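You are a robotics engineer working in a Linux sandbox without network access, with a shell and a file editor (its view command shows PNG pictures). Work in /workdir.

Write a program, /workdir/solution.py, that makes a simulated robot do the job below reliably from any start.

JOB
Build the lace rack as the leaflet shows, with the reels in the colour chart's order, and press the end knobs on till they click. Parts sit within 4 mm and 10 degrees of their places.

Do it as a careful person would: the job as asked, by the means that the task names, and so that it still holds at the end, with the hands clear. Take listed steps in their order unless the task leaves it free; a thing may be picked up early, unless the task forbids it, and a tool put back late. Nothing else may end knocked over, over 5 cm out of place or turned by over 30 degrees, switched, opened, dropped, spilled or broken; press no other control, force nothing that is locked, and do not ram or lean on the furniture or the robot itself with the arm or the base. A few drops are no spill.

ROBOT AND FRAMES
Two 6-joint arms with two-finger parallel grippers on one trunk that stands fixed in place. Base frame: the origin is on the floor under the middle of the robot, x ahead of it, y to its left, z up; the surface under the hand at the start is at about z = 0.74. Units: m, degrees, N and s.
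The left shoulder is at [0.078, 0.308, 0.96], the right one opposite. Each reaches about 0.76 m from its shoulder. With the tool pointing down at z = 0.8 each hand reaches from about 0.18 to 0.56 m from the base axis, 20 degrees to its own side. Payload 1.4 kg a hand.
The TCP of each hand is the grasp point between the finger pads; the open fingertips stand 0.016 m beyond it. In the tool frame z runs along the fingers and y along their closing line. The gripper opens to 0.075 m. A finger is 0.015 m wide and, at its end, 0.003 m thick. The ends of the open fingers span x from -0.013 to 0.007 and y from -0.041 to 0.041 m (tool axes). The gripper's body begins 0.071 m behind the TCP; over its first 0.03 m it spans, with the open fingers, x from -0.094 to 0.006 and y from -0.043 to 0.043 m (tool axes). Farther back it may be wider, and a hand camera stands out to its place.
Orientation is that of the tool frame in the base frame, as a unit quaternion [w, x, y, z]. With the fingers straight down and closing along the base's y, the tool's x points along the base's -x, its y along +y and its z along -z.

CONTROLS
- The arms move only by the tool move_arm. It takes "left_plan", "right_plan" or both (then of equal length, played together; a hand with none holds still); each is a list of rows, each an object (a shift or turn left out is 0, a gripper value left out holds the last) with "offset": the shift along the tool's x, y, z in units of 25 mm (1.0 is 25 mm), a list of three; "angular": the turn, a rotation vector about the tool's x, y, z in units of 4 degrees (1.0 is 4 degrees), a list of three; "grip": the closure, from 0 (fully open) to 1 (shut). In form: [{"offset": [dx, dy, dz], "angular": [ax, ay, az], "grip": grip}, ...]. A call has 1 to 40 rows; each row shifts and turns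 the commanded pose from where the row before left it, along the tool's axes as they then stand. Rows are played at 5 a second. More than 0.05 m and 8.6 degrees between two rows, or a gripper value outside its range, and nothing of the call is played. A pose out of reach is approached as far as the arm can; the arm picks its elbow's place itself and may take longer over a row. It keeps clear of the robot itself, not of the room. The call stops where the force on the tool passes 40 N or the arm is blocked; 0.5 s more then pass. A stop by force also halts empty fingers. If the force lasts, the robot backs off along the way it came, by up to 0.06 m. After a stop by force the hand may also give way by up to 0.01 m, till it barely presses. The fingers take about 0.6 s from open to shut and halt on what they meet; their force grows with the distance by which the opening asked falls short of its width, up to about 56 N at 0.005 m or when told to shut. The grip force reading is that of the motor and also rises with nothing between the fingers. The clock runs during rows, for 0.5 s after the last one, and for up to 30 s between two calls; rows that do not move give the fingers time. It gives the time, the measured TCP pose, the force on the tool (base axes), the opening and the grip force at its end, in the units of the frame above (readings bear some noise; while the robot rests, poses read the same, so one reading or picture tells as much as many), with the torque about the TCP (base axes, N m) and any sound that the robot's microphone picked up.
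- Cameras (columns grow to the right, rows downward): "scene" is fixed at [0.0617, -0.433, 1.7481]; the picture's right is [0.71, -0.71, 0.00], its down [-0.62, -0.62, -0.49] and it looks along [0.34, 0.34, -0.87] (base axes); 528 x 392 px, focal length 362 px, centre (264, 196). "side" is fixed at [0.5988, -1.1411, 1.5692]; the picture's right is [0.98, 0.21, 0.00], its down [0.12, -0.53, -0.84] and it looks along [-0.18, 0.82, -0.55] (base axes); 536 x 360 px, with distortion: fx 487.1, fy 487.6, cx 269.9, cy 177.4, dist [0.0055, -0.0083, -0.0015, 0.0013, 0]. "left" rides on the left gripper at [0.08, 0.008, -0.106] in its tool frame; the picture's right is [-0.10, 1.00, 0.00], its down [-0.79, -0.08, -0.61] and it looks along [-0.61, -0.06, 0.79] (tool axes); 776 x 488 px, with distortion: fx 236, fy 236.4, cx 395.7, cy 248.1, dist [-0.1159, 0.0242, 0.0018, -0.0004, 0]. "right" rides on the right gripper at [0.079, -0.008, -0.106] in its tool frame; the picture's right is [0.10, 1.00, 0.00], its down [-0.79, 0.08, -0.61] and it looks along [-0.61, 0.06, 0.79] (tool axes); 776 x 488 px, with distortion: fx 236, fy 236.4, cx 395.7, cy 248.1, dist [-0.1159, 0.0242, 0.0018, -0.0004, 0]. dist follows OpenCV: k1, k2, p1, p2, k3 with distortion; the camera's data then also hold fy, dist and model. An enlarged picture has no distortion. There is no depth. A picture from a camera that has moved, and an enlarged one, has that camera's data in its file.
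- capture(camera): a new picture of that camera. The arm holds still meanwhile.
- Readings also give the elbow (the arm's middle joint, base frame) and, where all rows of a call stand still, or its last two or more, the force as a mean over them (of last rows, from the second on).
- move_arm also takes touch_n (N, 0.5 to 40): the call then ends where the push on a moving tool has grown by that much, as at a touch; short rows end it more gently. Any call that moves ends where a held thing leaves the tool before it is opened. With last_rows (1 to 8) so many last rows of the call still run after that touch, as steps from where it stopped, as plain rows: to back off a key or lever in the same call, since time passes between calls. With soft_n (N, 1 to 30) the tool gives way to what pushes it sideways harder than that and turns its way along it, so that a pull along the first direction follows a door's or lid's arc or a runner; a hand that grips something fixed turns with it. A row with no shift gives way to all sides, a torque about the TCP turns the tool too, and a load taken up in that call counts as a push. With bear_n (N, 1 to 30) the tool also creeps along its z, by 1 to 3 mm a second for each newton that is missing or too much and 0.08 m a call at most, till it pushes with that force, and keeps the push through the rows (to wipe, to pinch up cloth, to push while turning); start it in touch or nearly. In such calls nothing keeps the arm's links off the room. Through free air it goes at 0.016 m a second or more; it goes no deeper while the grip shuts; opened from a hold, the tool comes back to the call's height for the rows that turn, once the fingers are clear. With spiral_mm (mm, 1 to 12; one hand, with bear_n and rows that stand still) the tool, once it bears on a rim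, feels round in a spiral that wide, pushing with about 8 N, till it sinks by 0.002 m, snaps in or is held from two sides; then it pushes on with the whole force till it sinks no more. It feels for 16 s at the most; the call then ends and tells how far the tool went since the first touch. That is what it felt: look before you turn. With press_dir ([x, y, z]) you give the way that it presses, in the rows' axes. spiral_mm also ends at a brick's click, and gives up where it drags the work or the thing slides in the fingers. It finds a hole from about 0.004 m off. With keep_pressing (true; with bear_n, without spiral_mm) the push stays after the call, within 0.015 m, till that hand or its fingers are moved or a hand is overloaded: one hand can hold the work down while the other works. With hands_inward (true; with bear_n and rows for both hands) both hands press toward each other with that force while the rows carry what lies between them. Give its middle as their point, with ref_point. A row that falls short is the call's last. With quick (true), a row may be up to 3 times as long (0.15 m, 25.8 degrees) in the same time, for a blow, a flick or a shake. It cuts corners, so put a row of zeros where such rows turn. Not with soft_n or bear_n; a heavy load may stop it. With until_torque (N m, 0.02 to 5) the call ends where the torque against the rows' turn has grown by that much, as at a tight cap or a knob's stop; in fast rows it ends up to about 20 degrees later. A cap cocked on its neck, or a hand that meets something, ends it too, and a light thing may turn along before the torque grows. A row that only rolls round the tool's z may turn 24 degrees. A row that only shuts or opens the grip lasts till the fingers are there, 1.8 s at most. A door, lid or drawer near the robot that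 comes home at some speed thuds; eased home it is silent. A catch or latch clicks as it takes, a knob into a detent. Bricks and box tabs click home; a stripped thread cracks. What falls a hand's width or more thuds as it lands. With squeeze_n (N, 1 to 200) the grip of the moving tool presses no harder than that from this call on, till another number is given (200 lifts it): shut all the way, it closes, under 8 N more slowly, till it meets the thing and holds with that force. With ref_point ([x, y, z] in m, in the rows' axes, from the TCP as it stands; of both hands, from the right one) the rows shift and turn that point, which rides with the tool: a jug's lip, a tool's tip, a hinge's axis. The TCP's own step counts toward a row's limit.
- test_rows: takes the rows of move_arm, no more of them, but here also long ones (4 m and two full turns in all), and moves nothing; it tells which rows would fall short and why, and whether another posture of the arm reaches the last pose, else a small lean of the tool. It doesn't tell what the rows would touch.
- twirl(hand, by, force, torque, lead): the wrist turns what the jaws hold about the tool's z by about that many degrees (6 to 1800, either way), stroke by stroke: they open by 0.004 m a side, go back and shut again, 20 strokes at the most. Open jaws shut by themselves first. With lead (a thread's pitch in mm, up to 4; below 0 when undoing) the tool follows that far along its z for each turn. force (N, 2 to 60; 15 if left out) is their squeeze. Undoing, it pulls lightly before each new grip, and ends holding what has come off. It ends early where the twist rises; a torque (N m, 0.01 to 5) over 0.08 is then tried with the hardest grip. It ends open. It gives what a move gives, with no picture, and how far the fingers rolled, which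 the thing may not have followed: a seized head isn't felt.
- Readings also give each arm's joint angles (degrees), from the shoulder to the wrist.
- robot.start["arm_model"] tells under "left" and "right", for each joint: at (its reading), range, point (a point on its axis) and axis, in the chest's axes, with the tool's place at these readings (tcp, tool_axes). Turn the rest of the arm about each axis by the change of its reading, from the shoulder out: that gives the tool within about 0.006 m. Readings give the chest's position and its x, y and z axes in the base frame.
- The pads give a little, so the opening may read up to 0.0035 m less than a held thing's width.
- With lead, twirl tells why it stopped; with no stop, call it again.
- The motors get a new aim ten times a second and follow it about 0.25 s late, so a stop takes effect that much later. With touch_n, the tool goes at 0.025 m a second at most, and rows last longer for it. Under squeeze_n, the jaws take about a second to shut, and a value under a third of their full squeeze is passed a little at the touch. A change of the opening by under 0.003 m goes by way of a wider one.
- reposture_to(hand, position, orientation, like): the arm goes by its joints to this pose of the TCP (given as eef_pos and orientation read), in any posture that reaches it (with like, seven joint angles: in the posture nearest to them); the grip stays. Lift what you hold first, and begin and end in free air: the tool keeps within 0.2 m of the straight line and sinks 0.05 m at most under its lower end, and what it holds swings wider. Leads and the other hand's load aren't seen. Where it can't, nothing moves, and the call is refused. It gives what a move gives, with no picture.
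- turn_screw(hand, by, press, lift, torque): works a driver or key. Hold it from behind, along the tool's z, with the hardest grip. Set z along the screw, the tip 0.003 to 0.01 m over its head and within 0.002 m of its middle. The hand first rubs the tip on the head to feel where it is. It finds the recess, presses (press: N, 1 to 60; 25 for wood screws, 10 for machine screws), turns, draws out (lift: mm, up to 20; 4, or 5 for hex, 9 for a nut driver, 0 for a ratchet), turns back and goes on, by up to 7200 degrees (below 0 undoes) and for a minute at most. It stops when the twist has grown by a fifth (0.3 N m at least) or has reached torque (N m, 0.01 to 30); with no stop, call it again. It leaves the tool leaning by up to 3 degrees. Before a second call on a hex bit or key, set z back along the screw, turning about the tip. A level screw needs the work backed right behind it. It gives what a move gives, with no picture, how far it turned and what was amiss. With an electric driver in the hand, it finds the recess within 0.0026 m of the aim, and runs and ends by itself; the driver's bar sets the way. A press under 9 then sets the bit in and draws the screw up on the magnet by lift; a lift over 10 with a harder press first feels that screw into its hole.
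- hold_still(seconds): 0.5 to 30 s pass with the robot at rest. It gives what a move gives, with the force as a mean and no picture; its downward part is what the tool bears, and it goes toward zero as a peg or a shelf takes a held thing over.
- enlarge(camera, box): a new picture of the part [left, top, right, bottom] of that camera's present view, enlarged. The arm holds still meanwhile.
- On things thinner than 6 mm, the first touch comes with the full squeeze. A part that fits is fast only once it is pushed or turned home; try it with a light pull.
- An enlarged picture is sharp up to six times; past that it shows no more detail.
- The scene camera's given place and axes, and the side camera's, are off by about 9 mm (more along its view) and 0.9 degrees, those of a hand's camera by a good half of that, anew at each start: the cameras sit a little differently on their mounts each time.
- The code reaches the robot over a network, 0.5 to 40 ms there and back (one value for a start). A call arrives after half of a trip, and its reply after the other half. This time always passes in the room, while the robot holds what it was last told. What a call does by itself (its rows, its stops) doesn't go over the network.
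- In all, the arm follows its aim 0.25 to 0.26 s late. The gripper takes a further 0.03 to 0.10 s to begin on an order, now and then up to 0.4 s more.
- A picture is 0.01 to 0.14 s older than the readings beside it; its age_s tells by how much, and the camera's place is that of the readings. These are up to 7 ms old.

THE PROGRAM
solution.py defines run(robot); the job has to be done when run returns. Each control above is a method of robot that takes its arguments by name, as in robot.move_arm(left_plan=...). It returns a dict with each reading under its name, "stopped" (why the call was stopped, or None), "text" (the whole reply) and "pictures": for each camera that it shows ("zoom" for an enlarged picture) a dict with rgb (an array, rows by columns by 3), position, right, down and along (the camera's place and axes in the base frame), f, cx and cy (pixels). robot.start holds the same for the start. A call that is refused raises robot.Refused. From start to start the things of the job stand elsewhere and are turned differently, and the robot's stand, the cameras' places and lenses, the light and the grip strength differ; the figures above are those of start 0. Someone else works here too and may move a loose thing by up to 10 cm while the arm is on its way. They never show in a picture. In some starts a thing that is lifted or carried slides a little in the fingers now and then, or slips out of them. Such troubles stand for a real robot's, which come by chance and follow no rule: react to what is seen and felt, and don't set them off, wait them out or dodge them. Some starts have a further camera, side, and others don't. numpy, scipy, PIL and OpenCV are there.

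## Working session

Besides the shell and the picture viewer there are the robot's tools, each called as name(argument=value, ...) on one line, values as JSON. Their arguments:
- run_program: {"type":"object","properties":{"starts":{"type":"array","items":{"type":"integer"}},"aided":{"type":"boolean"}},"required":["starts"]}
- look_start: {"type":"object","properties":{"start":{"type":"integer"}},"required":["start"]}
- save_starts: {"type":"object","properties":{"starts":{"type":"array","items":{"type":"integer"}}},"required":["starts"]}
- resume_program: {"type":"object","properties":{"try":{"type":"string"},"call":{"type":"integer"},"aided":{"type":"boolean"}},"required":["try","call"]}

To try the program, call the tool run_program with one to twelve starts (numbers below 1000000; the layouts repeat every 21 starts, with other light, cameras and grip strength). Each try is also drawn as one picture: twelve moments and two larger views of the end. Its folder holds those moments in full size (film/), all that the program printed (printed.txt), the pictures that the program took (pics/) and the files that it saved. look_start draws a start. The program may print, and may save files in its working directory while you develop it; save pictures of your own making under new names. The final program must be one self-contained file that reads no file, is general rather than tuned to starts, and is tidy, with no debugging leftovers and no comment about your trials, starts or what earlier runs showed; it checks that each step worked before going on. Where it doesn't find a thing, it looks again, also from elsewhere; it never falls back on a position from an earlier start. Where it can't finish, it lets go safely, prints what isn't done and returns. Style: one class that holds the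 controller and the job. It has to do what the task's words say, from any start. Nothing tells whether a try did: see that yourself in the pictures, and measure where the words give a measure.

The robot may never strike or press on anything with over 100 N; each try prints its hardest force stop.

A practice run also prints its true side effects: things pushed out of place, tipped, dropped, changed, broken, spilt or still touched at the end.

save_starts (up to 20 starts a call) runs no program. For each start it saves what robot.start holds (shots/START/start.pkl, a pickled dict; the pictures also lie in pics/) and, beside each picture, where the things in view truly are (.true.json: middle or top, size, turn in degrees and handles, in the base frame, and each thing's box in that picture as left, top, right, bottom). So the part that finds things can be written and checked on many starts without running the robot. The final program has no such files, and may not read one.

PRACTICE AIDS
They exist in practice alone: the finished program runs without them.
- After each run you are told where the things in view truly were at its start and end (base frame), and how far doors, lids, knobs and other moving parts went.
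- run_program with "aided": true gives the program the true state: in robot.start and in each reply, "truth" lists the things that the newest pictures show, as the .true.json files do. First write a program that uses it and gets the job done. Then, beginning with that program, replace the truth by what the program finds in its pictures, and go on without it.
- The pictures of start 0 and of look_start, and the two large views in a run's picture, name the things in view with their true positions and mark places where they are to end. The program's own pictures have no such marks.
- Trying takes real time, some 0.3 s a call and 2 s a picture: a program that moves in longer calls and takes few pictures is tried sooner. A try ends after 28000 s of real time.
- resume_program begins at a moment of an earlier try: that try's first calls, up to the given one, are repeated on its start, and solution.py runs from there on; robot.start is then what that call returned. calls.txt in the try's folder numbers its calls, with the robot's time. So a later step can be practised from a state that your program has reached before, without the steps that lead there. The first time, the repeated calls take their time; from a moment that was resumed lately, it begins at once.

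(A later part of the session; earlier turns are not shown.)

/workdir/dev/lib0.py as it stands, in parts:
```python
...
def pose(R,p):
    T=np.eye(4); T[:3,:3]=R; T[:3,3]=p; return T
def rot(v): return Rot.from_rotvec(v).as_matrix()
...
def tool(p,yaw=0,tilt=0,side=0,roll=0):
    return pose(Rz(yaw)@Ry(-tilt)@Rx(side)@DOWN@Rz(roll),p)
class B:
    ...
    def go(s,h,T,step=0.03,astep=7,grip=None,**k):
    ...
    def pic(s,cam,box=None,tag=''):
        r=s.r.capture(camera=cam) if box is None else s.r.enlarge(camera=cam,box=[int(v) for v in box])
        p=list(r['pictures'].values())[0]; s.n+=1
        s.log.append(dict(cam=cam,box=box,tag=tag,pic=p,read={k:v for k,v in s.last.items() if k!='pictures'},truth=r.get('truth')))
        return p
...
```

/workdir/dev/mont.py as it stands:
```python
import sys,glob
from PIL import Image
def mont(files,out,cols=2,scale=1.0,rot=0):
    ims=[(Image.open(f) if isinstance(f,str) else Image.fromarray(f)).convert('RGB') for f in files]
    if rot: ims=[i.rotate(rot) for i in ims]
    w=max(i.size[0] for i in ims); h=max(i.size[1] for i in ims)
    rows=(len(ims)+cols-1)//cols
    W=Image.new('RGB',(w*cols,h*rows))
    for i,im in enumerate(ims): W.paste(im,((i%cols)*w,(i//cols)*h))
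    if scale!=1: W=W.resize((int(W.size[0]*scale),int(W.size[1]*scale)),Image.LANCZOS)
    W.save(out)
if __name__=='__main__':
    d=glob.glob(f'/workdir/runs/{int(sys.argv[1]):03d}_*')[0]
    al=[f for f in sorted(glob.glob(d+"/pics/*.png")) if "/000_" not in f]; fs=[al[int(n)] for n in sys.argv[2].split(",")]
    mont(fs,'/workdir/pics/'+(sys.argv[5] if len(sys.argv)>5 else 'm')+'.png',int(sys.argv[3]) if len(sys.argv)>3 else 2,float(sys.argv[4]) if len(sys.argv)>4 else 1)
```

```bash
cd /workdir; ls -la --time-style=full-iso runs/00[678]*/{solution.py,log.pkl} | awk '{print $7,$9}'; grep -c skip runs/00[678]*/moves.txt; grep skip runs/006*/moves.txt | cut -c1-250
```

```text
16:07:35.746938269 runs/006_start19/log.pkl
16:06:24.864203650 runs/006_start19/solution.py
16:07:51.398938808 runs/006_start2/log.pkl
16:06:25.316468540 runs/006_start2/solution.py
16:07:52.454938845 runs/006_start3/log.pkl
16:06:22.913564257 runs/006_start3/solution.py
runs/006_start19/moves.txt:17
runs/006_start2/moves.txt:8
runs/006_start3/moves.txt:9
runs/006_start19/moves.txt:skip left 0 15 left hand would fall short: row 5, 6, 7, 8, 9 (row 5: joint 4 at its end (1 is at the shoulder); short by 0.028 m and 1.0 degrees; no clear posture reaches the last pose from here; it does with the tool turne
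runs/006_start19/moves.txt:skip left 0 30 left hand would fall short: row 6, 7 (row 6: joint 4 at its end (1 is at the shoulder); short by 0.029 m and 4.0 degrees; no clear posture reaches the last pose from here; it does with the tool turned by [-13
runs/006_start19/moves.txt:skip left 0 0 left hand would fall short: row 4, 5, 6, 7, 8, 9 (row 4: joint 4 at its end (1 is at the shoulder); short by 0.02 m and 0.0 degrees; no clear posture reaches the last pose from here)
runs/006_start19/moves.txt:skip left -40 20 left hand would fall short: row 6, 7, 8, 9 (row 6: joint 4 at its end (1 is at the shoulder); short by 0.011 m and 2.0 degrees; no clear posture reaches the last pose from here; it does with the tool turned
runs/006_start19/moves.txt:skip left -80 10 left hand would fall short: row 5, 6, 7, 8, 9, 10, 11, 12 (row 5: joint 4 at its end (1 is at the shoulder); short by 0.012 m and 3.0 degrees; no clear posture reaches the last pose from here)
runs/006_start19/moves.txt:skip left -90 35 left hand would fall short: row 13, 14 (row 13: the arm can't take that pose from this posture; short by 0.016 m and 6.0 degrees; no clear posture reaches the last pose from here; it does with the tool turn
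runs/006_start19/moves.txt:skip left 10 10 left hand would fall short: row 2, 3, 4, 5, 6 (row 2: the arm can't take that pose from this posture; short by 0.006 m and 3.0 degrees; no clear posture reaches the last pose from here)
runs/006_start19/moves.txt:skip left 45 10 left hand would fall short: row 3, 4, 5, 6, 7, 8, 9, 10 (row 3: the arm can't take that pose from this posture; short by 0.007 m and 5.0 degrees; no clear posture reaches the last pose from here)
runs/006_start19/moves.txt:skip left 70 0 left hand would fall short: row 5, 6, 7, 8, 9, 10, 11, 12, 13, 14 (row 5: the arm can't take that pose from this posture; short by 0.005 m and 6.0 degrees; no clear posture reaches the last pose from here; it
runs/006_start19/moves.txt:skip left 0 15 left hand would fall short: row 1, 2, 3, 4, 5 (row 1: joint 4 at its end (1 is at the shoulder); short by 0.008 m and 0.0 degrees; no clear posture reaches the last pose from here; it does with the tool turne
runs/006_start19/moves.txt:skip left -20 15 left hand would fall short: row 2, 3, 4, 5, 6 (row 2: joint 4 at its end (1 is at the shoulder); short by 0.018 m and 2.0 degrees; no clear posture reaches the last pose from here; it does with the tool tur
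runs/006_start19/moves.txt:skip left 0 15 left hand would fall short: row 1, 2, 3, 4, 5 (row 1: joint 4 at its end (1 is at the shoulder); short by 0.008 m and 0.0 degrees; no clear posture reaches the last pose from here; it does with the tool turne
runs/006_start19/moves.txt:skip right 0 0 right hand would fall short: row 4, 5 (row 4: joint 4 at its end (1 is at the shoulder); short by 0.008 m and 2.0 degrees; no clear posture reaches the last pose from here; it does with the tool turned by [11
runs/006_start19/moves.txt:skip right -80 10 right hand would fall short: row 5, 6 (row 5: joint 4 at its end (1 is at the shoulder); short by 0.005 m and 6.0 degrees; no clear posture reaches the last pose from here; it does with the tool turned by 
runs/006_start19/moves.txt:skip right 10 10 right hand would fall short: row 6 (row 6: the arm can't take that pose from this posture; short by 0.003 m and 2.0 degrees; no clear posture reaches the last pose from here; it does with the tool turned by
runs/006_start19/moves.txt:skip right 45 10 right hand would fall short: row 10 (row 10: joint 4 at its end (1 is at the shoulder); short by 0.009 m and 6.0 degrees; no clear posture reaches the last pose from here; it does with the tool turned by [1
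runs/006_start19/moves.txt:skip right 70 0 right hand would fall short: row 14 (row 14: joint 4 at its end (1 is at the shoulder); short by 0.003 m and 3.0 degrees; no clear posture reaches the last pose from here; it does with the tool turned by [14
runs/006_start2/moves.txt:skip left 0 15 left hand would fall short: row 15, 16 (row 15: joint 4 at its end (1 is at the shoulder); short by 0.006 m and 0.0 degrees; no clear posture reaches the last pose from here; it does with the tool turned by [-
runs/006_start2/moves.txt:skip left 0 0 left hand would fall short: row 3, 4, 5 (row 3: joint 4 at its end (1 is at the shoulder); short by 0.014 m and 4.0 degrees; no clear posture reaches the last pose from here; it does with the tool turned by [0.
runs/006_start2/moves.txt:skip left -80 10 left hand would fall short: row 3, 4, 5, 6 (row 3: joint 4 at its end (1 is at the shoulder); short by 0.005 m and 6.0 degrees; no clear posture reaches the last pose from here; it does with the tool turned 
runs/006_start2/moves.txt:skip left 10 10 left hand would fall short: row 5, 6 (row 5: the arm can't take that pose from this posture; short by 0.004 m and 2.0 degrees; no clear posture reaches the last pose from here; it does with the tool turned by
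runs/006_start2/moves.txt:skip left 45 10 left hand would fall short: row 8, 9, 10 (row 8: joint 4 at its end (1 is at the shoulder); short by 0.01 m and 7.0 degrees; no clear posture reaches the last pose from here; it does with the tool turned by [
runs/006_start2/moves.txt:skip left 70 0 left hand would fall short: row 14 (row 14: joint 4 at its end (1 is at the shoulder); short by 0.004 m and 3.0 degrees; no clear posture reaches the last pose from here; it does with the tool turned by [-5.0,
runs/006_start2/moves.txt:skip left 0 15 left hand would fall short: row 5 (row 5: joint 4 at its end (1 is at the shoulder); short by 0.025 m and 1.0 degrees; no clear posture reaches the last pose from here; it does with the tool turned by [-14.0, 
runs/006_start2/moves.txt:skip left 0 15 left hand would fall short: row 1, 2, 3 (row 1: joint 4 at its end (1 is at the shoulder); short by 0.02 m and 4.0 degrees; no clear posture reaches the last pose from here; it does with the tool turned by [-1
runs/006_start3/moves.txt:skip right 0 15 right hand would fall short: row 17, 18 (row 17: joint 4 at its end (1 is at the shoulder); short by 0.018 m and 0.0 degrees; no clear posture reaches the last pose from here; it does with the tool turned by 
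runs/006_start3/moves.txt:skip right 0 0 right hand would fall short: row 2, 3, 4, 5 (row 2: joint 4 at its end (1 is at the shoulder); short by 0.016 m and 5.0 degrees; no clear posture reaches the last pose from here; it does with the tool turned b
runs/006_start3/moves.txt:skip right -80 10 right hand would fall short: row 2, 3, 4, 5, 6 (row 2: the arm can't take that pose from this posture; short by 0.005 m and 6.0 degrees; no clear posture reaches the last pose from here; it does with the to
runs/006_start3/moves.txt:skip right 10 10 right hand would fall short: row 5, 6 (row 5: the arm can't take that pose from this posture; short by 0.012 m and 6.0 degrees; no clear posture reaches the last pose from here; it does with the tool turned 
runs/006_start3/moves.txt:skip right 45 10 right hand would fall short: row 7, 8, 9, 10 (row 7: joint 4 at its end (1 is at the shoulder); short by 0.008 m and 6.0 degrees; no clear posture reaches the last pose from here; it does with the tool turne
runs/006_start3/moves.txt:skip right 70 0 right hand would fall short: row 13, 14 (row 13: joint 4 at its end (1 is at the shoulder); short by 0.007 m and 7.0 degrees; no clear posture reaches the last pose from here; it does with the tool turned by 
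runs/006_start3/moves.txt:skip right 0 15 right hand would fall short: row 4, 5 (row 4: joint 4 at its end (1 is at the shoulder); short by 0.018 m and 1.0 degrees; no clear posture reaches the last pose from here; it does with the tool turned by [14
runs/006_start3/moves.txt:skip right -20 15 right hand would fall short: row 5, 6 (row 5: joint 4 at its end (1 is at the shoulder); short by 0.007 m and 1.0 degrees; no clear posture reaches the last pose from here; it does with the tool turned by [
runs/006_start3/moves.txt:skip right 0 15 right hand would fall short: row 4, 5 (row 4: joint 4 at its end (1 is at the shoulder); short by 0.018 m and 1.0 degrees; no clear posture reaches the last pose from here; it does with the tool turned by [14
```

```bash
cd /workdir
cat > dev/cam.py <<'E'
import numpy as np, cv2, pickle, glob
from lib0 import pose,rot,logr,Rz,Rx,Ry
from scipy.optimize import least_squares
def campose(p):
    R=np.array([p['right'],p['down'],p['along']]).T
    u,_,vt=np.linalg.svd(R); return pose(u@vt,p['position'])
def K(p): return np.array([[p['f'],0,p['cx']],[0,p.get('fy',p['f']),p['cy']],[0,0,1.]])
def D(p): return np.array(p.get('dist',[0,0,0,0,0]),float)
def proj(p,Xc):
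    x=Xc[:,0]/Xc[:,2]; y=Xc[:,1]/Xc[:,2]; k1,k2,p1,p2,k3=D(p); r=x*x+y*y; g=1+r*(k1+r*(k2+r*k3))
    return np.c_[p['f']*(x*g+2*p1*x*y+p2*(r+2*x*x))+p['cx'],p.get('fy',p['f'])*(y*g+p1*(r+2*y*y)+2*p2*x*y)+p['cy']]
def tf(T,X): return np.asarray(X)@T[:3,:3].T+T[:3,3]
inv=np.linalg.inv
def se(v): return pose(rot(v[3:6]),v[:3])
def load(n,s): return pickle.load(open(f'/workdir/runs/{n:03d}_start{s}/log.pkl','rb'))
def rectify(p,Tco,xr,yr,res=0.00025,z=0,grid=0.01):
    xs=np.arange(xr[0],xr[1],res); ys=np.arange(yr[1],yr[0],-res)
    X,Y=np.meshgrid(xs,ys); P=np.c_[X.ravel(),Y.ravel(),np.full(X.size,z)]
    uv=proj(p,tf(Tco,P)).astype(np.float32).reshape(*X.shape,2)
    im=cv2.remap(p['rgb'],uv[...,0],uv[...,1],cv2.INTER_CUBIC)
    if grid:
        for x in np.arange(np.ceil(xr[0]/grid)*grid,xr[1],grid):
            for y in np.arange(np.ceil(yr[0]/grid)*grid,yr[1],grid):
                u,v=int(round((x-xr[0])/res)),int(round((yr[1]-y)/res))
                cv2.circle(im,(u,v),1,(0,255,255),-1)
        for x in np.arange(np.ceil(xr[0]/grid/2)*grid*2,xr[1],grid*2): cv2.putText(im,'%d'%round(x*1e3),(int((x-xr[0])/res)-8,12),0,0.4,(255,0,255),1)
        for y in np.arange(np.ceil(yr[0]/grid/2)*grid*2,yr[1],grid*2): cv2.putText(im,'%d'%round(y*1e3),(0,int((yr[1]-y)/res)+4),0,0.4,(255,0,255),1)
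    return im
def save(im,n='m'): cv2.imwrite(f'/workdir/pics/{n}.png',im[...,::-1])
E
cat > solution.py <<'E'
import sys; sys.path.insert(0,'/workdir/dev')
from cam import *
from lib0 import *
def run(robot):
    b=B(robot)
    def zoom(cam,X,size,tag=''):
        p=robot.start['pictures'][cam] if cam in('scene','side') else b.pic(cam,None,tag)
        Xc=tf(inv(campose(p)),[X]); u,v=proj(p,Xc)[0]; w=p['f']*size/Xc[0,2]/2; H,W=p['rgb'].shape[:2]; h=w*H/W
        return b.pic(cam,[max(0,u-w),max(0,v-h),min(W,u+w),min(H,v+h)],tag)
    b.go('left',tool([0.33,0.33,1.0],0,15))
    for cam in('scene','side'):
        zoom(cam,[0.413,0.52,0.824],0.3,'up'); zoom(cam,[0.43,0.093,0.757],0.36,'base')
    T=tool([0.36,-0.2,0.92],0,0)
    for yaw in(-45,45,0):
        b.go('right',tool([0.36,-0.2,0.90],yaw,0))
        for cam in('scene','side'): zoom(cam,[0.38,-0.2,1.02],0.5,'grip')
    b.go('left',tool([0.40,0.20,0.98],0,15))
    b.go('left',tool([0.40,0.16,0.85],0,25)); zoom('left',[0.33,0.145,0.77],0.1,'slot')
    b.go('left',tool([0.40,0.20,0.98],0,15))
    b.go('left',tool([0.42,0.42,0.95],80,35)); b.go('left',tool([0.41,0.45,0.87],84,40)); zoom('left',[0.413,0.506,0.824],0.3,'up')
    for X in([0.338,0.514,0.815],[0.413,0.506,0.845],[0.488,0.498,0.875]): b.pic('left',None) if 0 else None
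    b.pic('left',[440,160,570,242],'hole'); b.pic('left',[440,30,600,130],'knob')
    b.save()
E
```

```text
(no output)
```

run_program(starts=[3])

```text
start 3: the program ran to its end; ended at 18 s after 25 calls; force stops 0; side effects: none; picture: runs/007_start3/film.png
truly, at the start (base frame, m): rack base middle [0.43, 0.093, 0.757], turned -91.0 degrees; stepped upright middle [0.413, 0.52, 0.824], turned -96.0 degrees; brass rod middle [0.372, 0.302, 0.764], turned -15.0 degrees; lace reel middle [0.502, -0.168, 0.776], turned 0.0 degrees; lace reel middle [0.523, -0.276, 0.776], turned 0.0 degrees; lace reel middle [0.325, -0.201, 0.776], turned 0.0 degrees; lace reel middle [0.346, -0.309, 0.776], turned 0.0 degrees; brass rod middle [0.427, 0.288, 0.764], turned 166.0 degrees; lace reel middle [0.336, -0.255, 0.776], turned 0.0 degrees; lace reel middle [0.404, -0.131, 0.776], turned 0.0 degrees; lace reel middle [0.424, -0.239, 0.776], turned 0.0 degrees; lace reel middle [0.434, -0.293, 0.776], turned 0.0 degrees; brass rod middle [0.479, 0.274, 0.764], turned -15.0 degrees; lace reel middle [0.315, -0.147, 0.776], turned 0.0 degrees; lace reel middle [0.513, -0.222, 0.776], turned 0.0 degrees; lace reel middle [0.414, -0.185, 0.776], turned 0.0 degrees
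truly, at the end (base frame, m): rack base middle [0.43, 0.093, 0.757], turned -91.0 degrees; stepped upright middle [0.413, 0.52, 0.824], turned -96.0 degrees; brass rod middle [0.372, 0.302, 0.764], turned -15.0 degrees; lace reel middle [0.502, -0.168, 0.776], turned 0.0 degrees; lace reel middle [0.523, -0.276, 0.776], turned 0.0 degrees; lace reel middle [0.325, -0.201, 0.776], turned 0.0 degrees; lace reel middle [0.346, -0.309, 0.776], turned 0.0 degrees; brass rod middle [0.427, 0.288, 0.764], turned 166.0 degrees; lace reel middle [0.336, -0.255, 0.776], turned 0.0 degrees; lace reel middle [0.404, -0.131, 0.776], turned 0.0 degrees; lace reel middle [0.424, -0.239, 0.776], turned 0.0 degrees; lace reel middle [0.434, -0.293, 0.776], turned 0.0 degrees; brass rod middle [0.479, 0.274, 0.764], turned -15.0 degrees; lace reel middle [0.315, -0.147, 0.776], turned 0.0 degrees; lace reel middle [0.513, -0.222, 0.776], turned 0.0 degrees; lace reel middle [0.414, -0.185, 0.776], turned 0.0 degrees
```

```bash
cd /workdir; python3 dev/mont.py 7 4,5,6,7,8,9 3 1 m;  python3 dev/mont.py 7 0,1,11,13,14,15 2 1 m2
```

```text
(no output)
```

View /workdir/pics/m.png

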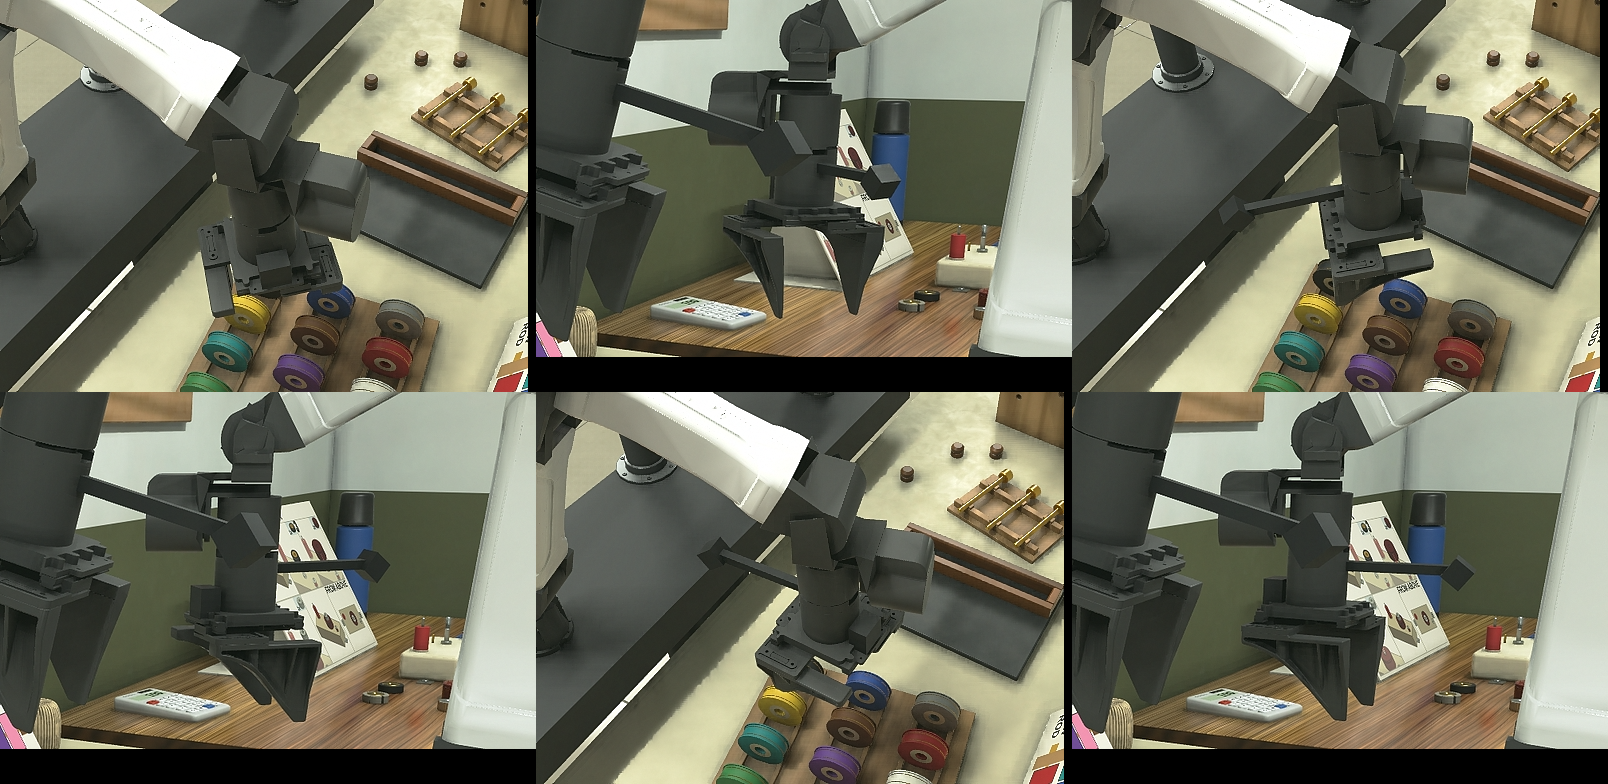

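View /workdir/pics/m2.png

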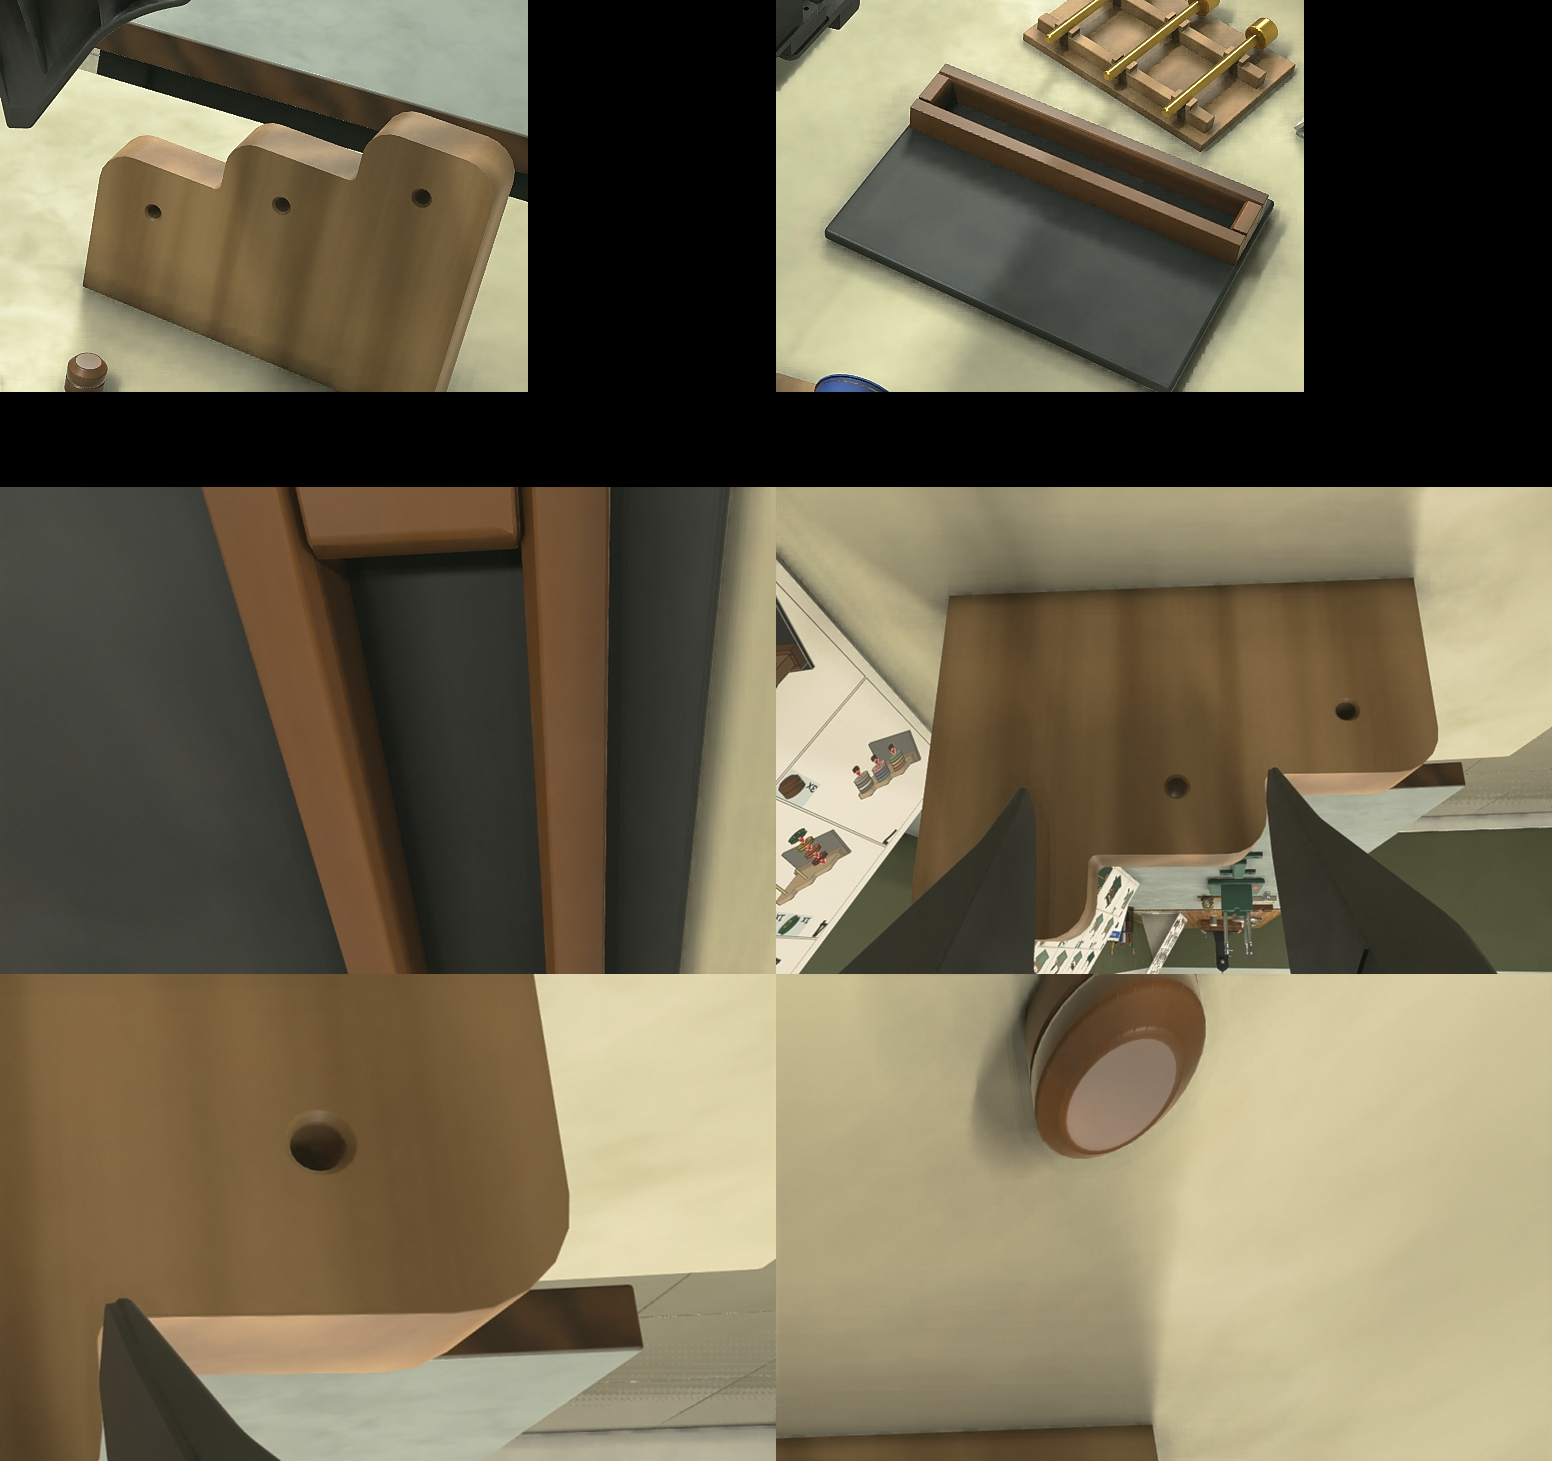

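```bash
cd /workdir; cat > dev/edge.py <<'E'
from cam import *
from scipy.spatial import ConvexHull
A=np.array
def unit(v): v=np.asarray(v,float); return v/np.linalg.norm(v,axis=-1,keepdims=True)
def hull(P): return np.unique(np.round(ConvexHull(P).equations,6),axis=0)
def corners(x,y,z): return A([[a,b,c] for a in x for b in y for c in z])
def line(a,b,n1,n2,n):
    a,b=A(a,float),A(b,float); s=(np.arange(n)+0.5)[:,None]/n
    return np.c_[a+s*(b-a),np.tile(np.r_[unit(b-a),unit(n1),unit(n2)],(n,1))]
def ring(x,r,n1,n2,n=24,at=(0,0)):
    f=np.arange(n)*2*np.pi/n; c,s,o=np.cos(f),np.sin(f),np.ones(n)
    return np.c_[x*o,at[0]+r*c,at[1]+r*s,0*o,-s,c,n1[0]*o,n1[1]*c,n1[1]*s,n2[0]*o,n2[1]*c,n2[1]*s]
def flank(x0,r0,x1,r1,eye,n):
    rho=np.hypot(eye[1],eye[2]); k=(r0+(r1-r0)/(x1-x0)*(eye[0]-x0))/rho
    out=[]
    for sg in(1,-1):
        f=np.arctan2(eye[2],eye[1])+sg*np.arccos(np.clip(k,-1,1)); u=A([0,np.cos(f),np.sin(f)])
        a,b=A([x0,0,0])+r0*u,A([x1,0,0])+r1*u
        v=(eye-a)*(1 if abs(k)<1 else -1)
        out.append(line(a,b,v,v,n))
    return np.vstack(out)
def hidden(X,eye,solids,gap=0.0015):
    out=np.zeros(len(X),bool); d=eye-X; L=np.linalg.norm(d,axis=1)
    for S in solids:
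        a=X@S[:,:3].T+S[:,3]; b=d@S[:,:3].T; t=-a/np.where(np.abs(b)<1e-12,1e-12,b)
        lo=np.maximum(np.where(b<0,t,0).max(1),gap/L); hi=np.minimum(np.where(b>=0,t,1).min(1),1)
        out|=hi>lo
    return out
def facing(E,eye):
    v=unit(eye-E[:,:3]); return np.maximum((E[:,6:9]*v).sum(1),(E[:,9:12]*v).sum(1))>0.03
FING=[hull(corners([-0.015,0.009],[s*0.030,s*0.044],[0.018]).tolist()+corners([-0.096,0.012],[s*0.030,s*0.075],[-0.06]).tolist()) for s in(1,-1)]+[hull(corners([-0.1,0.014],[-0.075,0.075],[-0.052,-0.3]))]
def prep(p):
    if 'img' not in p: p['img']=cv2.GaussianBlur(np.sqrt(p['rgb'].astype(np.float32)+8),(0,0),0.7)
    return p['img']
def profiles(p,uv,nrm,R):
    img=prep(p); s=np.arange(-R-1,R+1.01,0.5); tan=nrm[:,::-1]*[1,-1]; P=0
    for k in(-1.5,0,1.5):
        g=(uv[:,None]+k*tan[:,None]+s[None,:,None]*nrm[:,None]).astype(np.float32)
        P=P+cv2.remap(img,g[...,0],g[...,1],cv2.INTER_LINEAR,borderMode=cv2.BORDER_REPLICATE)/3
    return s[2:-2],np.linalg.norm(P[:,4:]-P[:,:-4],axis=2)/2
def peaks(s,G,k=4):
    m=(G[:,1:-1]>G[:,:-2])&(G[:,1:-1]>=G[:,2:]); g=np.where(m,G[:,1:-1],0); idx=np.argsort(-g,1)[:,:k]; r=np.arange(len(G))[:,None]
    a,b,c=G[r,idx],G[r,idx+1],G[r,idx+2]
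    return s[idx+1]+0.5*np.clip(0.5*(a-c)/np.minimum(a-2*b+c,-1e-6),-0.5,0.5),g[r,idx]
def fit(views,x0,sig,radii=(16,8,4,3),tries=0,x=None,verbose=False):
    """views: list of (pic, fun) ; fun(x,eye=None)-> (T cam<-obj, E, occluders in obj frame)"""
    x0=A(x0,float); x=x0.copy() if x is None else A(x,float); sig=A(sig,float); rng=np.random.default_rng(0)
    for it,R in enumerate(radii):
        Js,Ds,Ws,dbg=[],[],[],[]
        for p,Tf,Ef,dep in views:
            T=Tf(x); eye=inv(T)[:3,3]; E,solids=Ef(x,eye); Xc=tf(T,E[:,:3]); ok=facing(E,eye)&(Xc[:,2]>0.02)&(np.hypot(Xc[:,0],Xc[:,1])<2.2*Xc[:,2])
            ok&=~hidden(E[:,:3],eye,solids)
            if 'tool' in p: ok&=~hidden(tf(p['tool'],Xc),p['tool'][:3,3],FING)
            uv=proj(p,Xc); H,W=p['rgb'].shape[:2]; ok&=(uv[:,0]>3)&(uv[:,0]<W-4)&(uv[:,1]>3)&(uv[:,1]<H-4)
            if ok.sum()==0: dbg.append((p,uv[ok],uv[ok],0)); continue
            uv=uv[ok]; t=unit(proj(p,tf(T,E[ok,:3]+1e-4*E[ok,3:6]))-uv); nrm=t[:,::-1]*[1,-1]
            J=np.zeros((len(uv),len(x)))
            for j in (range(len(x)) if dep is None else dep):
                y=x.copy(); y[j]+=sig[j]*1e-3
                J[:,j]=((proj(p,tf(Tf(y),Ef(y,eye)[0][ok,:3]))-uv)*nrm).sum(1)*1e3
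            d,g=peaks(*profiles(p,uv,nrm,R)); Js.append(J); Ds.append(d); Ws.append(g**2/(g**2+0.15**2)*(g/(g.max(1,keepdims=True)+1e-6))**0.5); dbg.append((p,uv,nrm,len(uv)))
        J,Dd,Wt=np.vstack(Js),np.vstack(Ds),np.vstack(Ws); z0=(x0-x)/sig
        def em(z,sigs):
            for s in sigs:
                r=Dd-(J@z)[:,None]; l=Wt*np.exp(-0.5*(r/s)**2); w=l/(l.sum(1,keepdims=True)+0.1); ws=w.sum(1)/(s*s*4)
                Hh=J.T@(J*ws[:,None])+np.eye(len(x)); z=np.linalg.solve(Hh,J.T@((w*Dd).sum(1)/(s*s*4))+z0)
            return l.max(1).sum()-0.5*((z-z0)**2).sum(),z,Hh,w
        sigs=np.geomspace(max(R/3,0.8),max(R/10,0.6),8); starts=[np.zeros(len(x))]
        if it==0 and tries:
            C=np.linalg.inv(J.T@J/len(J)/(R/2)**2+np.eye(len(x))); Z=rng.multivariate_normal(np.zeros(len(x)),C,tries*20)
            sc=[(Wt*np.exp(-0.5*((Dd-(J@z)[:,None])/(R/5))**2)).max(1).sum() for z in Z]; starts+=list(Z[np.argsort(sc)[-tries:]])
        sc,z,Hh,w=max((em(z,sigs) for z in starts),key=lambda r:r[0]); x=x+z*sig
    res=(w*(Dd-(J@z)[:,None])).sum(1)/(w.sum(1)+1e-9); good=w.sum(1)>0.5
    return dict(x=x,sd=np.sqrt(np.diag(np.linalg.inv(Hh)))*sig,good=good,res=res,dbg=dbg,frac=good.mean(),rms=np.sqrt((res[good]**2).mean()))
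def draw(r):
    ims=[]; i=0; cache={}
    for p,uv,nrm,n in r['dbg']:
        if id(p) not in cache: cache[id(p)]=p['rgb'].copy(); ims.append(cache[id(p)])
        im=cache[id(p)]
        for k in range(n):
            cv2.circle(im,(int(round(uv[k,0]*8)),int(round(uv[k,1]*8))),8,(0,255,0) if r['good'][i+k] else (255,0,0),-1,cv2.LINE_AA,3)
        i+=n
    return ims
E
cat > dev/m1.py <<'E'
from edge import *
L=load(7,3)
p=L[13]['pic']
# corners picked in the picture
uv=A([[950-776,596-487],[1413-776,578-487]],float)
Tw=pose(Rz(-96),[0.413,0.52,0.74]); T0=inv(campose(p))@Tw
X=A([[0.014,0.1125,0],[0.014,-0.1125,0]])
def f(v):
    T=T0@se(v[:6]); r=list((proj(p,tf(T,X))-uv).ravel())
    for y,z,u in[(-0.075,v[6],(1347-776,711-487)),(0,v[6]+v[7],(1176-776,786-487))]: r+=list(proj(p,tf(T,[[0.014,y,z]]))[0]-u)
    for y,z,u in[(0.1125,v[8],(925-776,800-487)),(-0.1125,v[9],(1430-776,680-487))]: r+=list(proj(p,tf(T,[[0.014,y,z]]))[0]-u)
    return np.r_[r,v[:3]/0.02,v[3:6]/0.1]
s=least_squares(f,[0,0,0,0,0,0,0.075,0.03,0.1,0.06]); print(s.x.round(4),s.fun.round(1))
T=T0@se(s.x[:6])
Tp=T@pose(A([[0,0,1],[1,0,0],[0,1,0.]]),[0.014,0,0])
save(rectify(p,Tp,(-0.125,0.125),(-0.01,0.18),0.00022))
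E
cd dev; python3 m1.py
```

```text
[-0.0071 -0.01   -0.0009 -0.059   0.0274 -0.0256  0.0686  0.034   0.1075
  0.0543] [ 0.2  0.2  0.5 -0.3 -0.7  0.1  0.9 -0.  -0.5 -0.1 -0.3  0.1 -0.4 -0.5
 -0.  -0.6  0.3 -0.3]
```

View /workdir/pics/m.png

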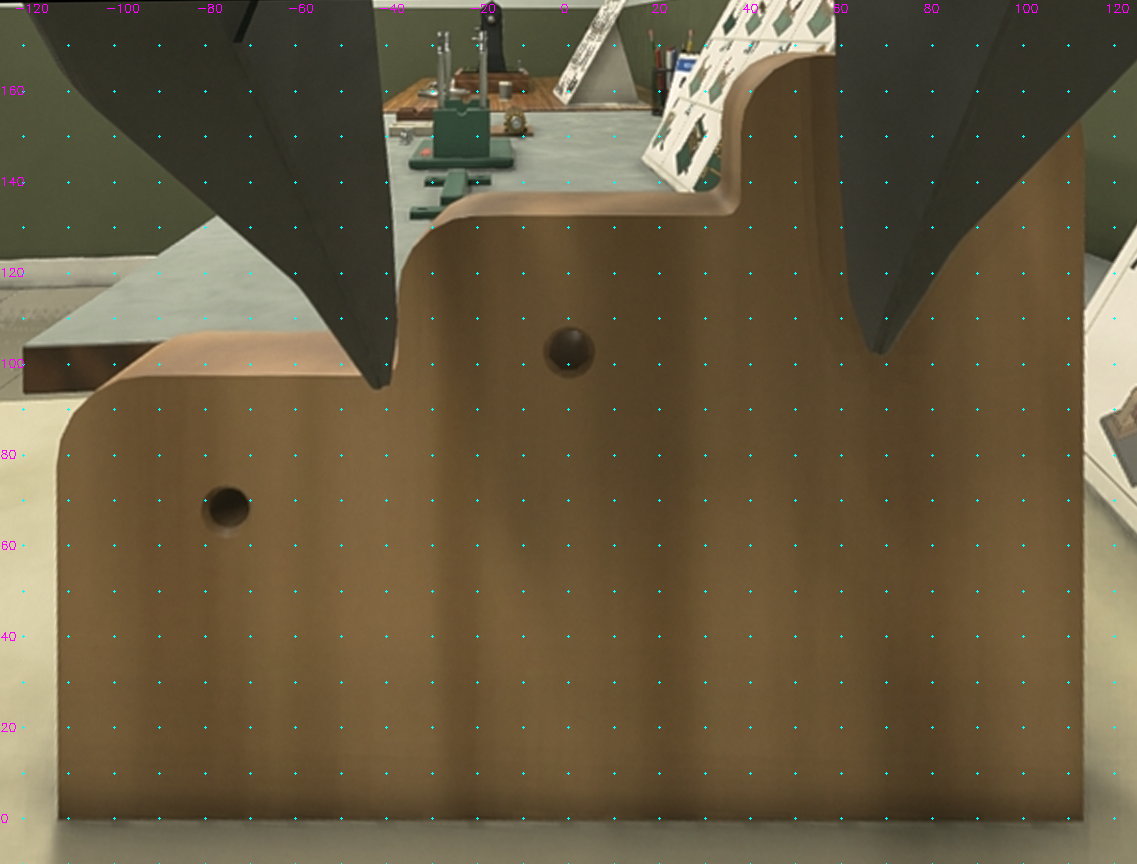

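```bash
cd /workdir/dev; cat > mods.py <<'E'
from edge import *
X_,Y_,Z_=np.eye(3)
def base_model(t=0.010,xs=-0.05,wo=0.0265,wi=0.0145,ch=0.002,ye=0.126,yi=0.1135,h=0.034,bev=0.0005):
    a,b=0.0925-bev,0.128-bev; E=[]
    for s in(1,-1):
        for z,nz in((t-bev,Z_),(bev,-Z_)):
            E+=[line([s*a,-b+0.004,z],[s*a,b-0.004,z],s*X_,nz,30),line([-a+0.004,s*b,z],[a-0.004,s*b,z],s*Y_,nz,22)]
        E+=[line([xs+s*wo,-ye,h],[xs+s*wo,ye,h],s*X_,Z_,25),line([xs+s*wo,-ye,t],[xs+s*wo,ye,t],s*X_,s*X_,25),
            line([xs+s*wi,-yi,h-ch],[xs+s*wi,yi,h-ch],Z_,-s*X_,25),line([xs+s*wi,-yi,t],[xs+s*wi,yi,t],-s*X_,-s*X_,20),
            line([xs-wo,s*ye,h],[xs+wo,s*ye,h],s*Y_,Z_,8),line([xs-wi,s*yi,h-ch],[xs+wi,s*yi,h-ch],Z_,-s*Y_,5)]
        for k in(1,-1): E+=[line([xs+s*wo,k*ye,t],[xs+s*wo,k*ye,h],s*X_,k*Y_,4)]
    return np.vstack(E)
def base_solids(t=0.010,xs=-0.05,wo=0.0265,wi=0.0145,ye=0.126,yi=0.1135,h=0.034):
    e=0.001
    S=[hull(corners([-0.0925+e,0.0925-e],[-0.128+e,0.128-e],[e,t-e]))]
    for s in(1,-1): S+=[hull(corners([xs+s*(wi+e),xs+s*(wo-e)],[-ye+e,ye-e],[0,h-e])),hull(corners([xs-wi,xs+wi],[s*(yi+e),s*(ye-e)],[0,h-e]))]
    return S
def totool(p,h):
    s=1 if h=='left' else -1
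    R=A([[-0.10*s,1,0],[-0.79,-0.08*s,-0.61],[-0.61,-0.06*s,0.79]]).T; u,_,vt=np.linalg.svd(R)
    p['tool']=pose(u@vt,[0.0795,0.008*s,-0.106])
E
cat > m2.py <<'E'
from mods import *
import mont
L=load(6,3)+load(5,3)+load(7,3); Tw=pose(Rz(-91),[0.43,0.093,0.74])
Tw0=Tw
pics=[]
for l in load(5,3)+load(7,3):
    if l['tag'] in('base','slot') :
        p=l['pic']
        if l['cam'] in('left','right'): totool(p,l['cam'])
        pics.append(p)
print(len(pics))
Ts=[]
names=['t','xs','wo','wi','ch','ye','yi','bev']; s0=[0.010,-0.05,0.0265,0.0145,0.002,0.126,0.1135,0.0005]
def pl(x,eye): return base_model()[:208*0+400],base_solids()
outs=[]
for p in pics:
    C=campose(p); T0=inv(C)@Tw
    Tf=lambda x,T0=T0: se(x[:6])@T0
    E0=base_model(); S0=base_solids()
    r=fit([(p,Tf,lambda x,e:(E0,S0),None)],np.zeros(6),[0.008]*3+[0.05]*3,radii=(int(p['f']/8),12,6,4) if p['f']<600 else (50,20,10,5),tries=10)
    print(r['x'].round(4),round(r['frac'],2),round(r['rms'],2)); outs+=draw(r); Ts.append(Tf(r['x']))
mont.mont(outs,'/workdir/pics/m.png',3,0.7)
pickle.dump((pics,Ts),open('/tmp/b.pkl','wb'))
E
python3 m2.py
```

```text
8
[-0.0103 -0.0033  0.0044 -0.0024  0.0136  0.0888] 0.87 0.55
[-0.0096 -0.0076  0.0021 -0.0171  0.0149  0.0862] 0.79 0.62
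[-0.0054 -0.0052  0.0024 -0.0046  0.0137  0.0755] 0.83 0.56
[-0.0007 -0.0028  0.0065  0.0008 -0.0016  0.0611] 0.78 0.5
[-0.0017  0.0123  0.0053  0.0035  0.0074  0.0085] 0.79 0.53
[ 0.0065  0.0125  0.0143  0.012  -0.0045 -0.012 ] 0.79 0.65
[-0.0019 -0.0048  0.0048  0.0005 -0.0079  0.066 ] 0.71 0.41
[ 0.0039 -0.0045 -0.0057 -0.0521 -0.0186  0.0494] 0.69 0.51
```

View /workdir/pics/m.png

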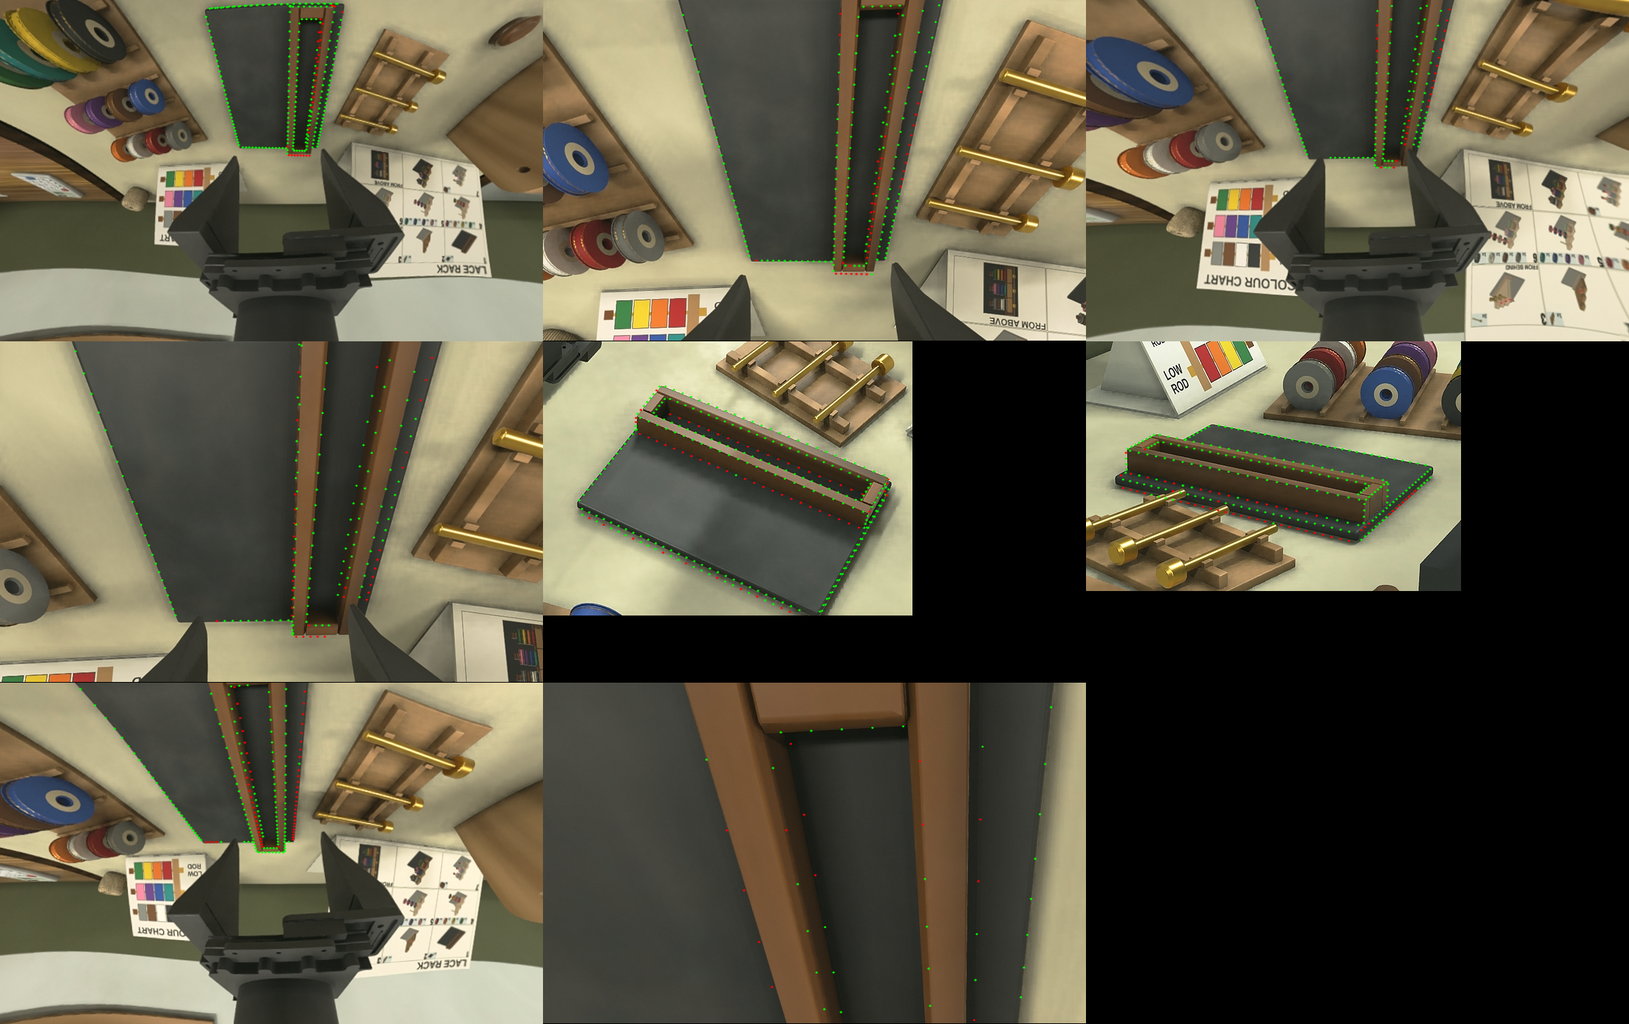

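```bash
cd /workdir/dev; cat > m3.py <<'E'
from mods import *
pics,Ts=pickle.load(open('/tmp/b.pkl','rb'))
names=['t','xs','wo','wi','ch','ye','yi','bev']; s0=[0.008,-0.05,0.0265,0.0145,0.002,0.126,0.1135,0.0005]
from functools import lru_cache
@lru_cache(100)
def Em(s): return base_model(**dict(zip(names,s)))
S0=base_solids(t=0.008)
views=[]
for i,(p,T) in enumerate(zip(pics[:7],Ts)):
    views.append((p,lambda x,i=i,T=T: T@se(x[8+6*i:14+6*i]),lambda x,e:(Em(tuple(x[:8])),S0),list(range(8))+list(range(8+6*i,14+6*i))))
n=len(views)
r=fit(views,s0+[0]*6*n,[0.002]*7+[0.0003]+([0.005]*3+[0.03]*3)*n,radii=(10,8,6,4,4,3,3))
print(dict(zip(names,(r['x'][:8]*1e3).round(2))),(r['sd'][:8]*1e3).round(2),r['frac'],r['rms'])
E
python3 m3.py
cat > m4.py <<'E'
from mods import *
L=load(5,3)
for l in L: print(l['cam'],l['tag'],l['box'],end=' | ')
p=L[10]['pic']; totool(p,'left')
import mont
save(cv2.resize(p['rgb'][0:300,150:680],None,fx=2.6,fy=2.6,interpolation=cv2.INTER_CUBIC))
E
python3 m4.py
```

```text
{'t': np.float64(11.17), 'xs': np.float64(-48.17), 'wo': np.float64(25.98), 'wi': np.float64(14.25), 'ch': np.float64(2.73), 'ye': np.float64(124.35), 'yi': np.float64(112.89), 'bev': np.float64(0.62)} [0.22 0.17 0.07 0.1  0.18 0.22 0.27 0.15] 0.9073806078147613 0.4595715431593318
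left  None | left  [300, 180, 500, 306] | side  [150, 0, 350, 134] | left base None | left base [200, 30, 590, 275] | left base None | left base [200, 30, 590, 275] | left rods None | left rods [200, 30, 590, 275] | left rods None | left rods [200, 30, 590, 275] | left up None | left up [200, 30, 590, 275] | left up None | left up [200, 30, 590, 275] | right reels None | right reels [200, 30, 590, 275] | right reels None | right reels [200, 30, 590, 275] | right reels None | right reels [200, 30, 590, 275] | 
```

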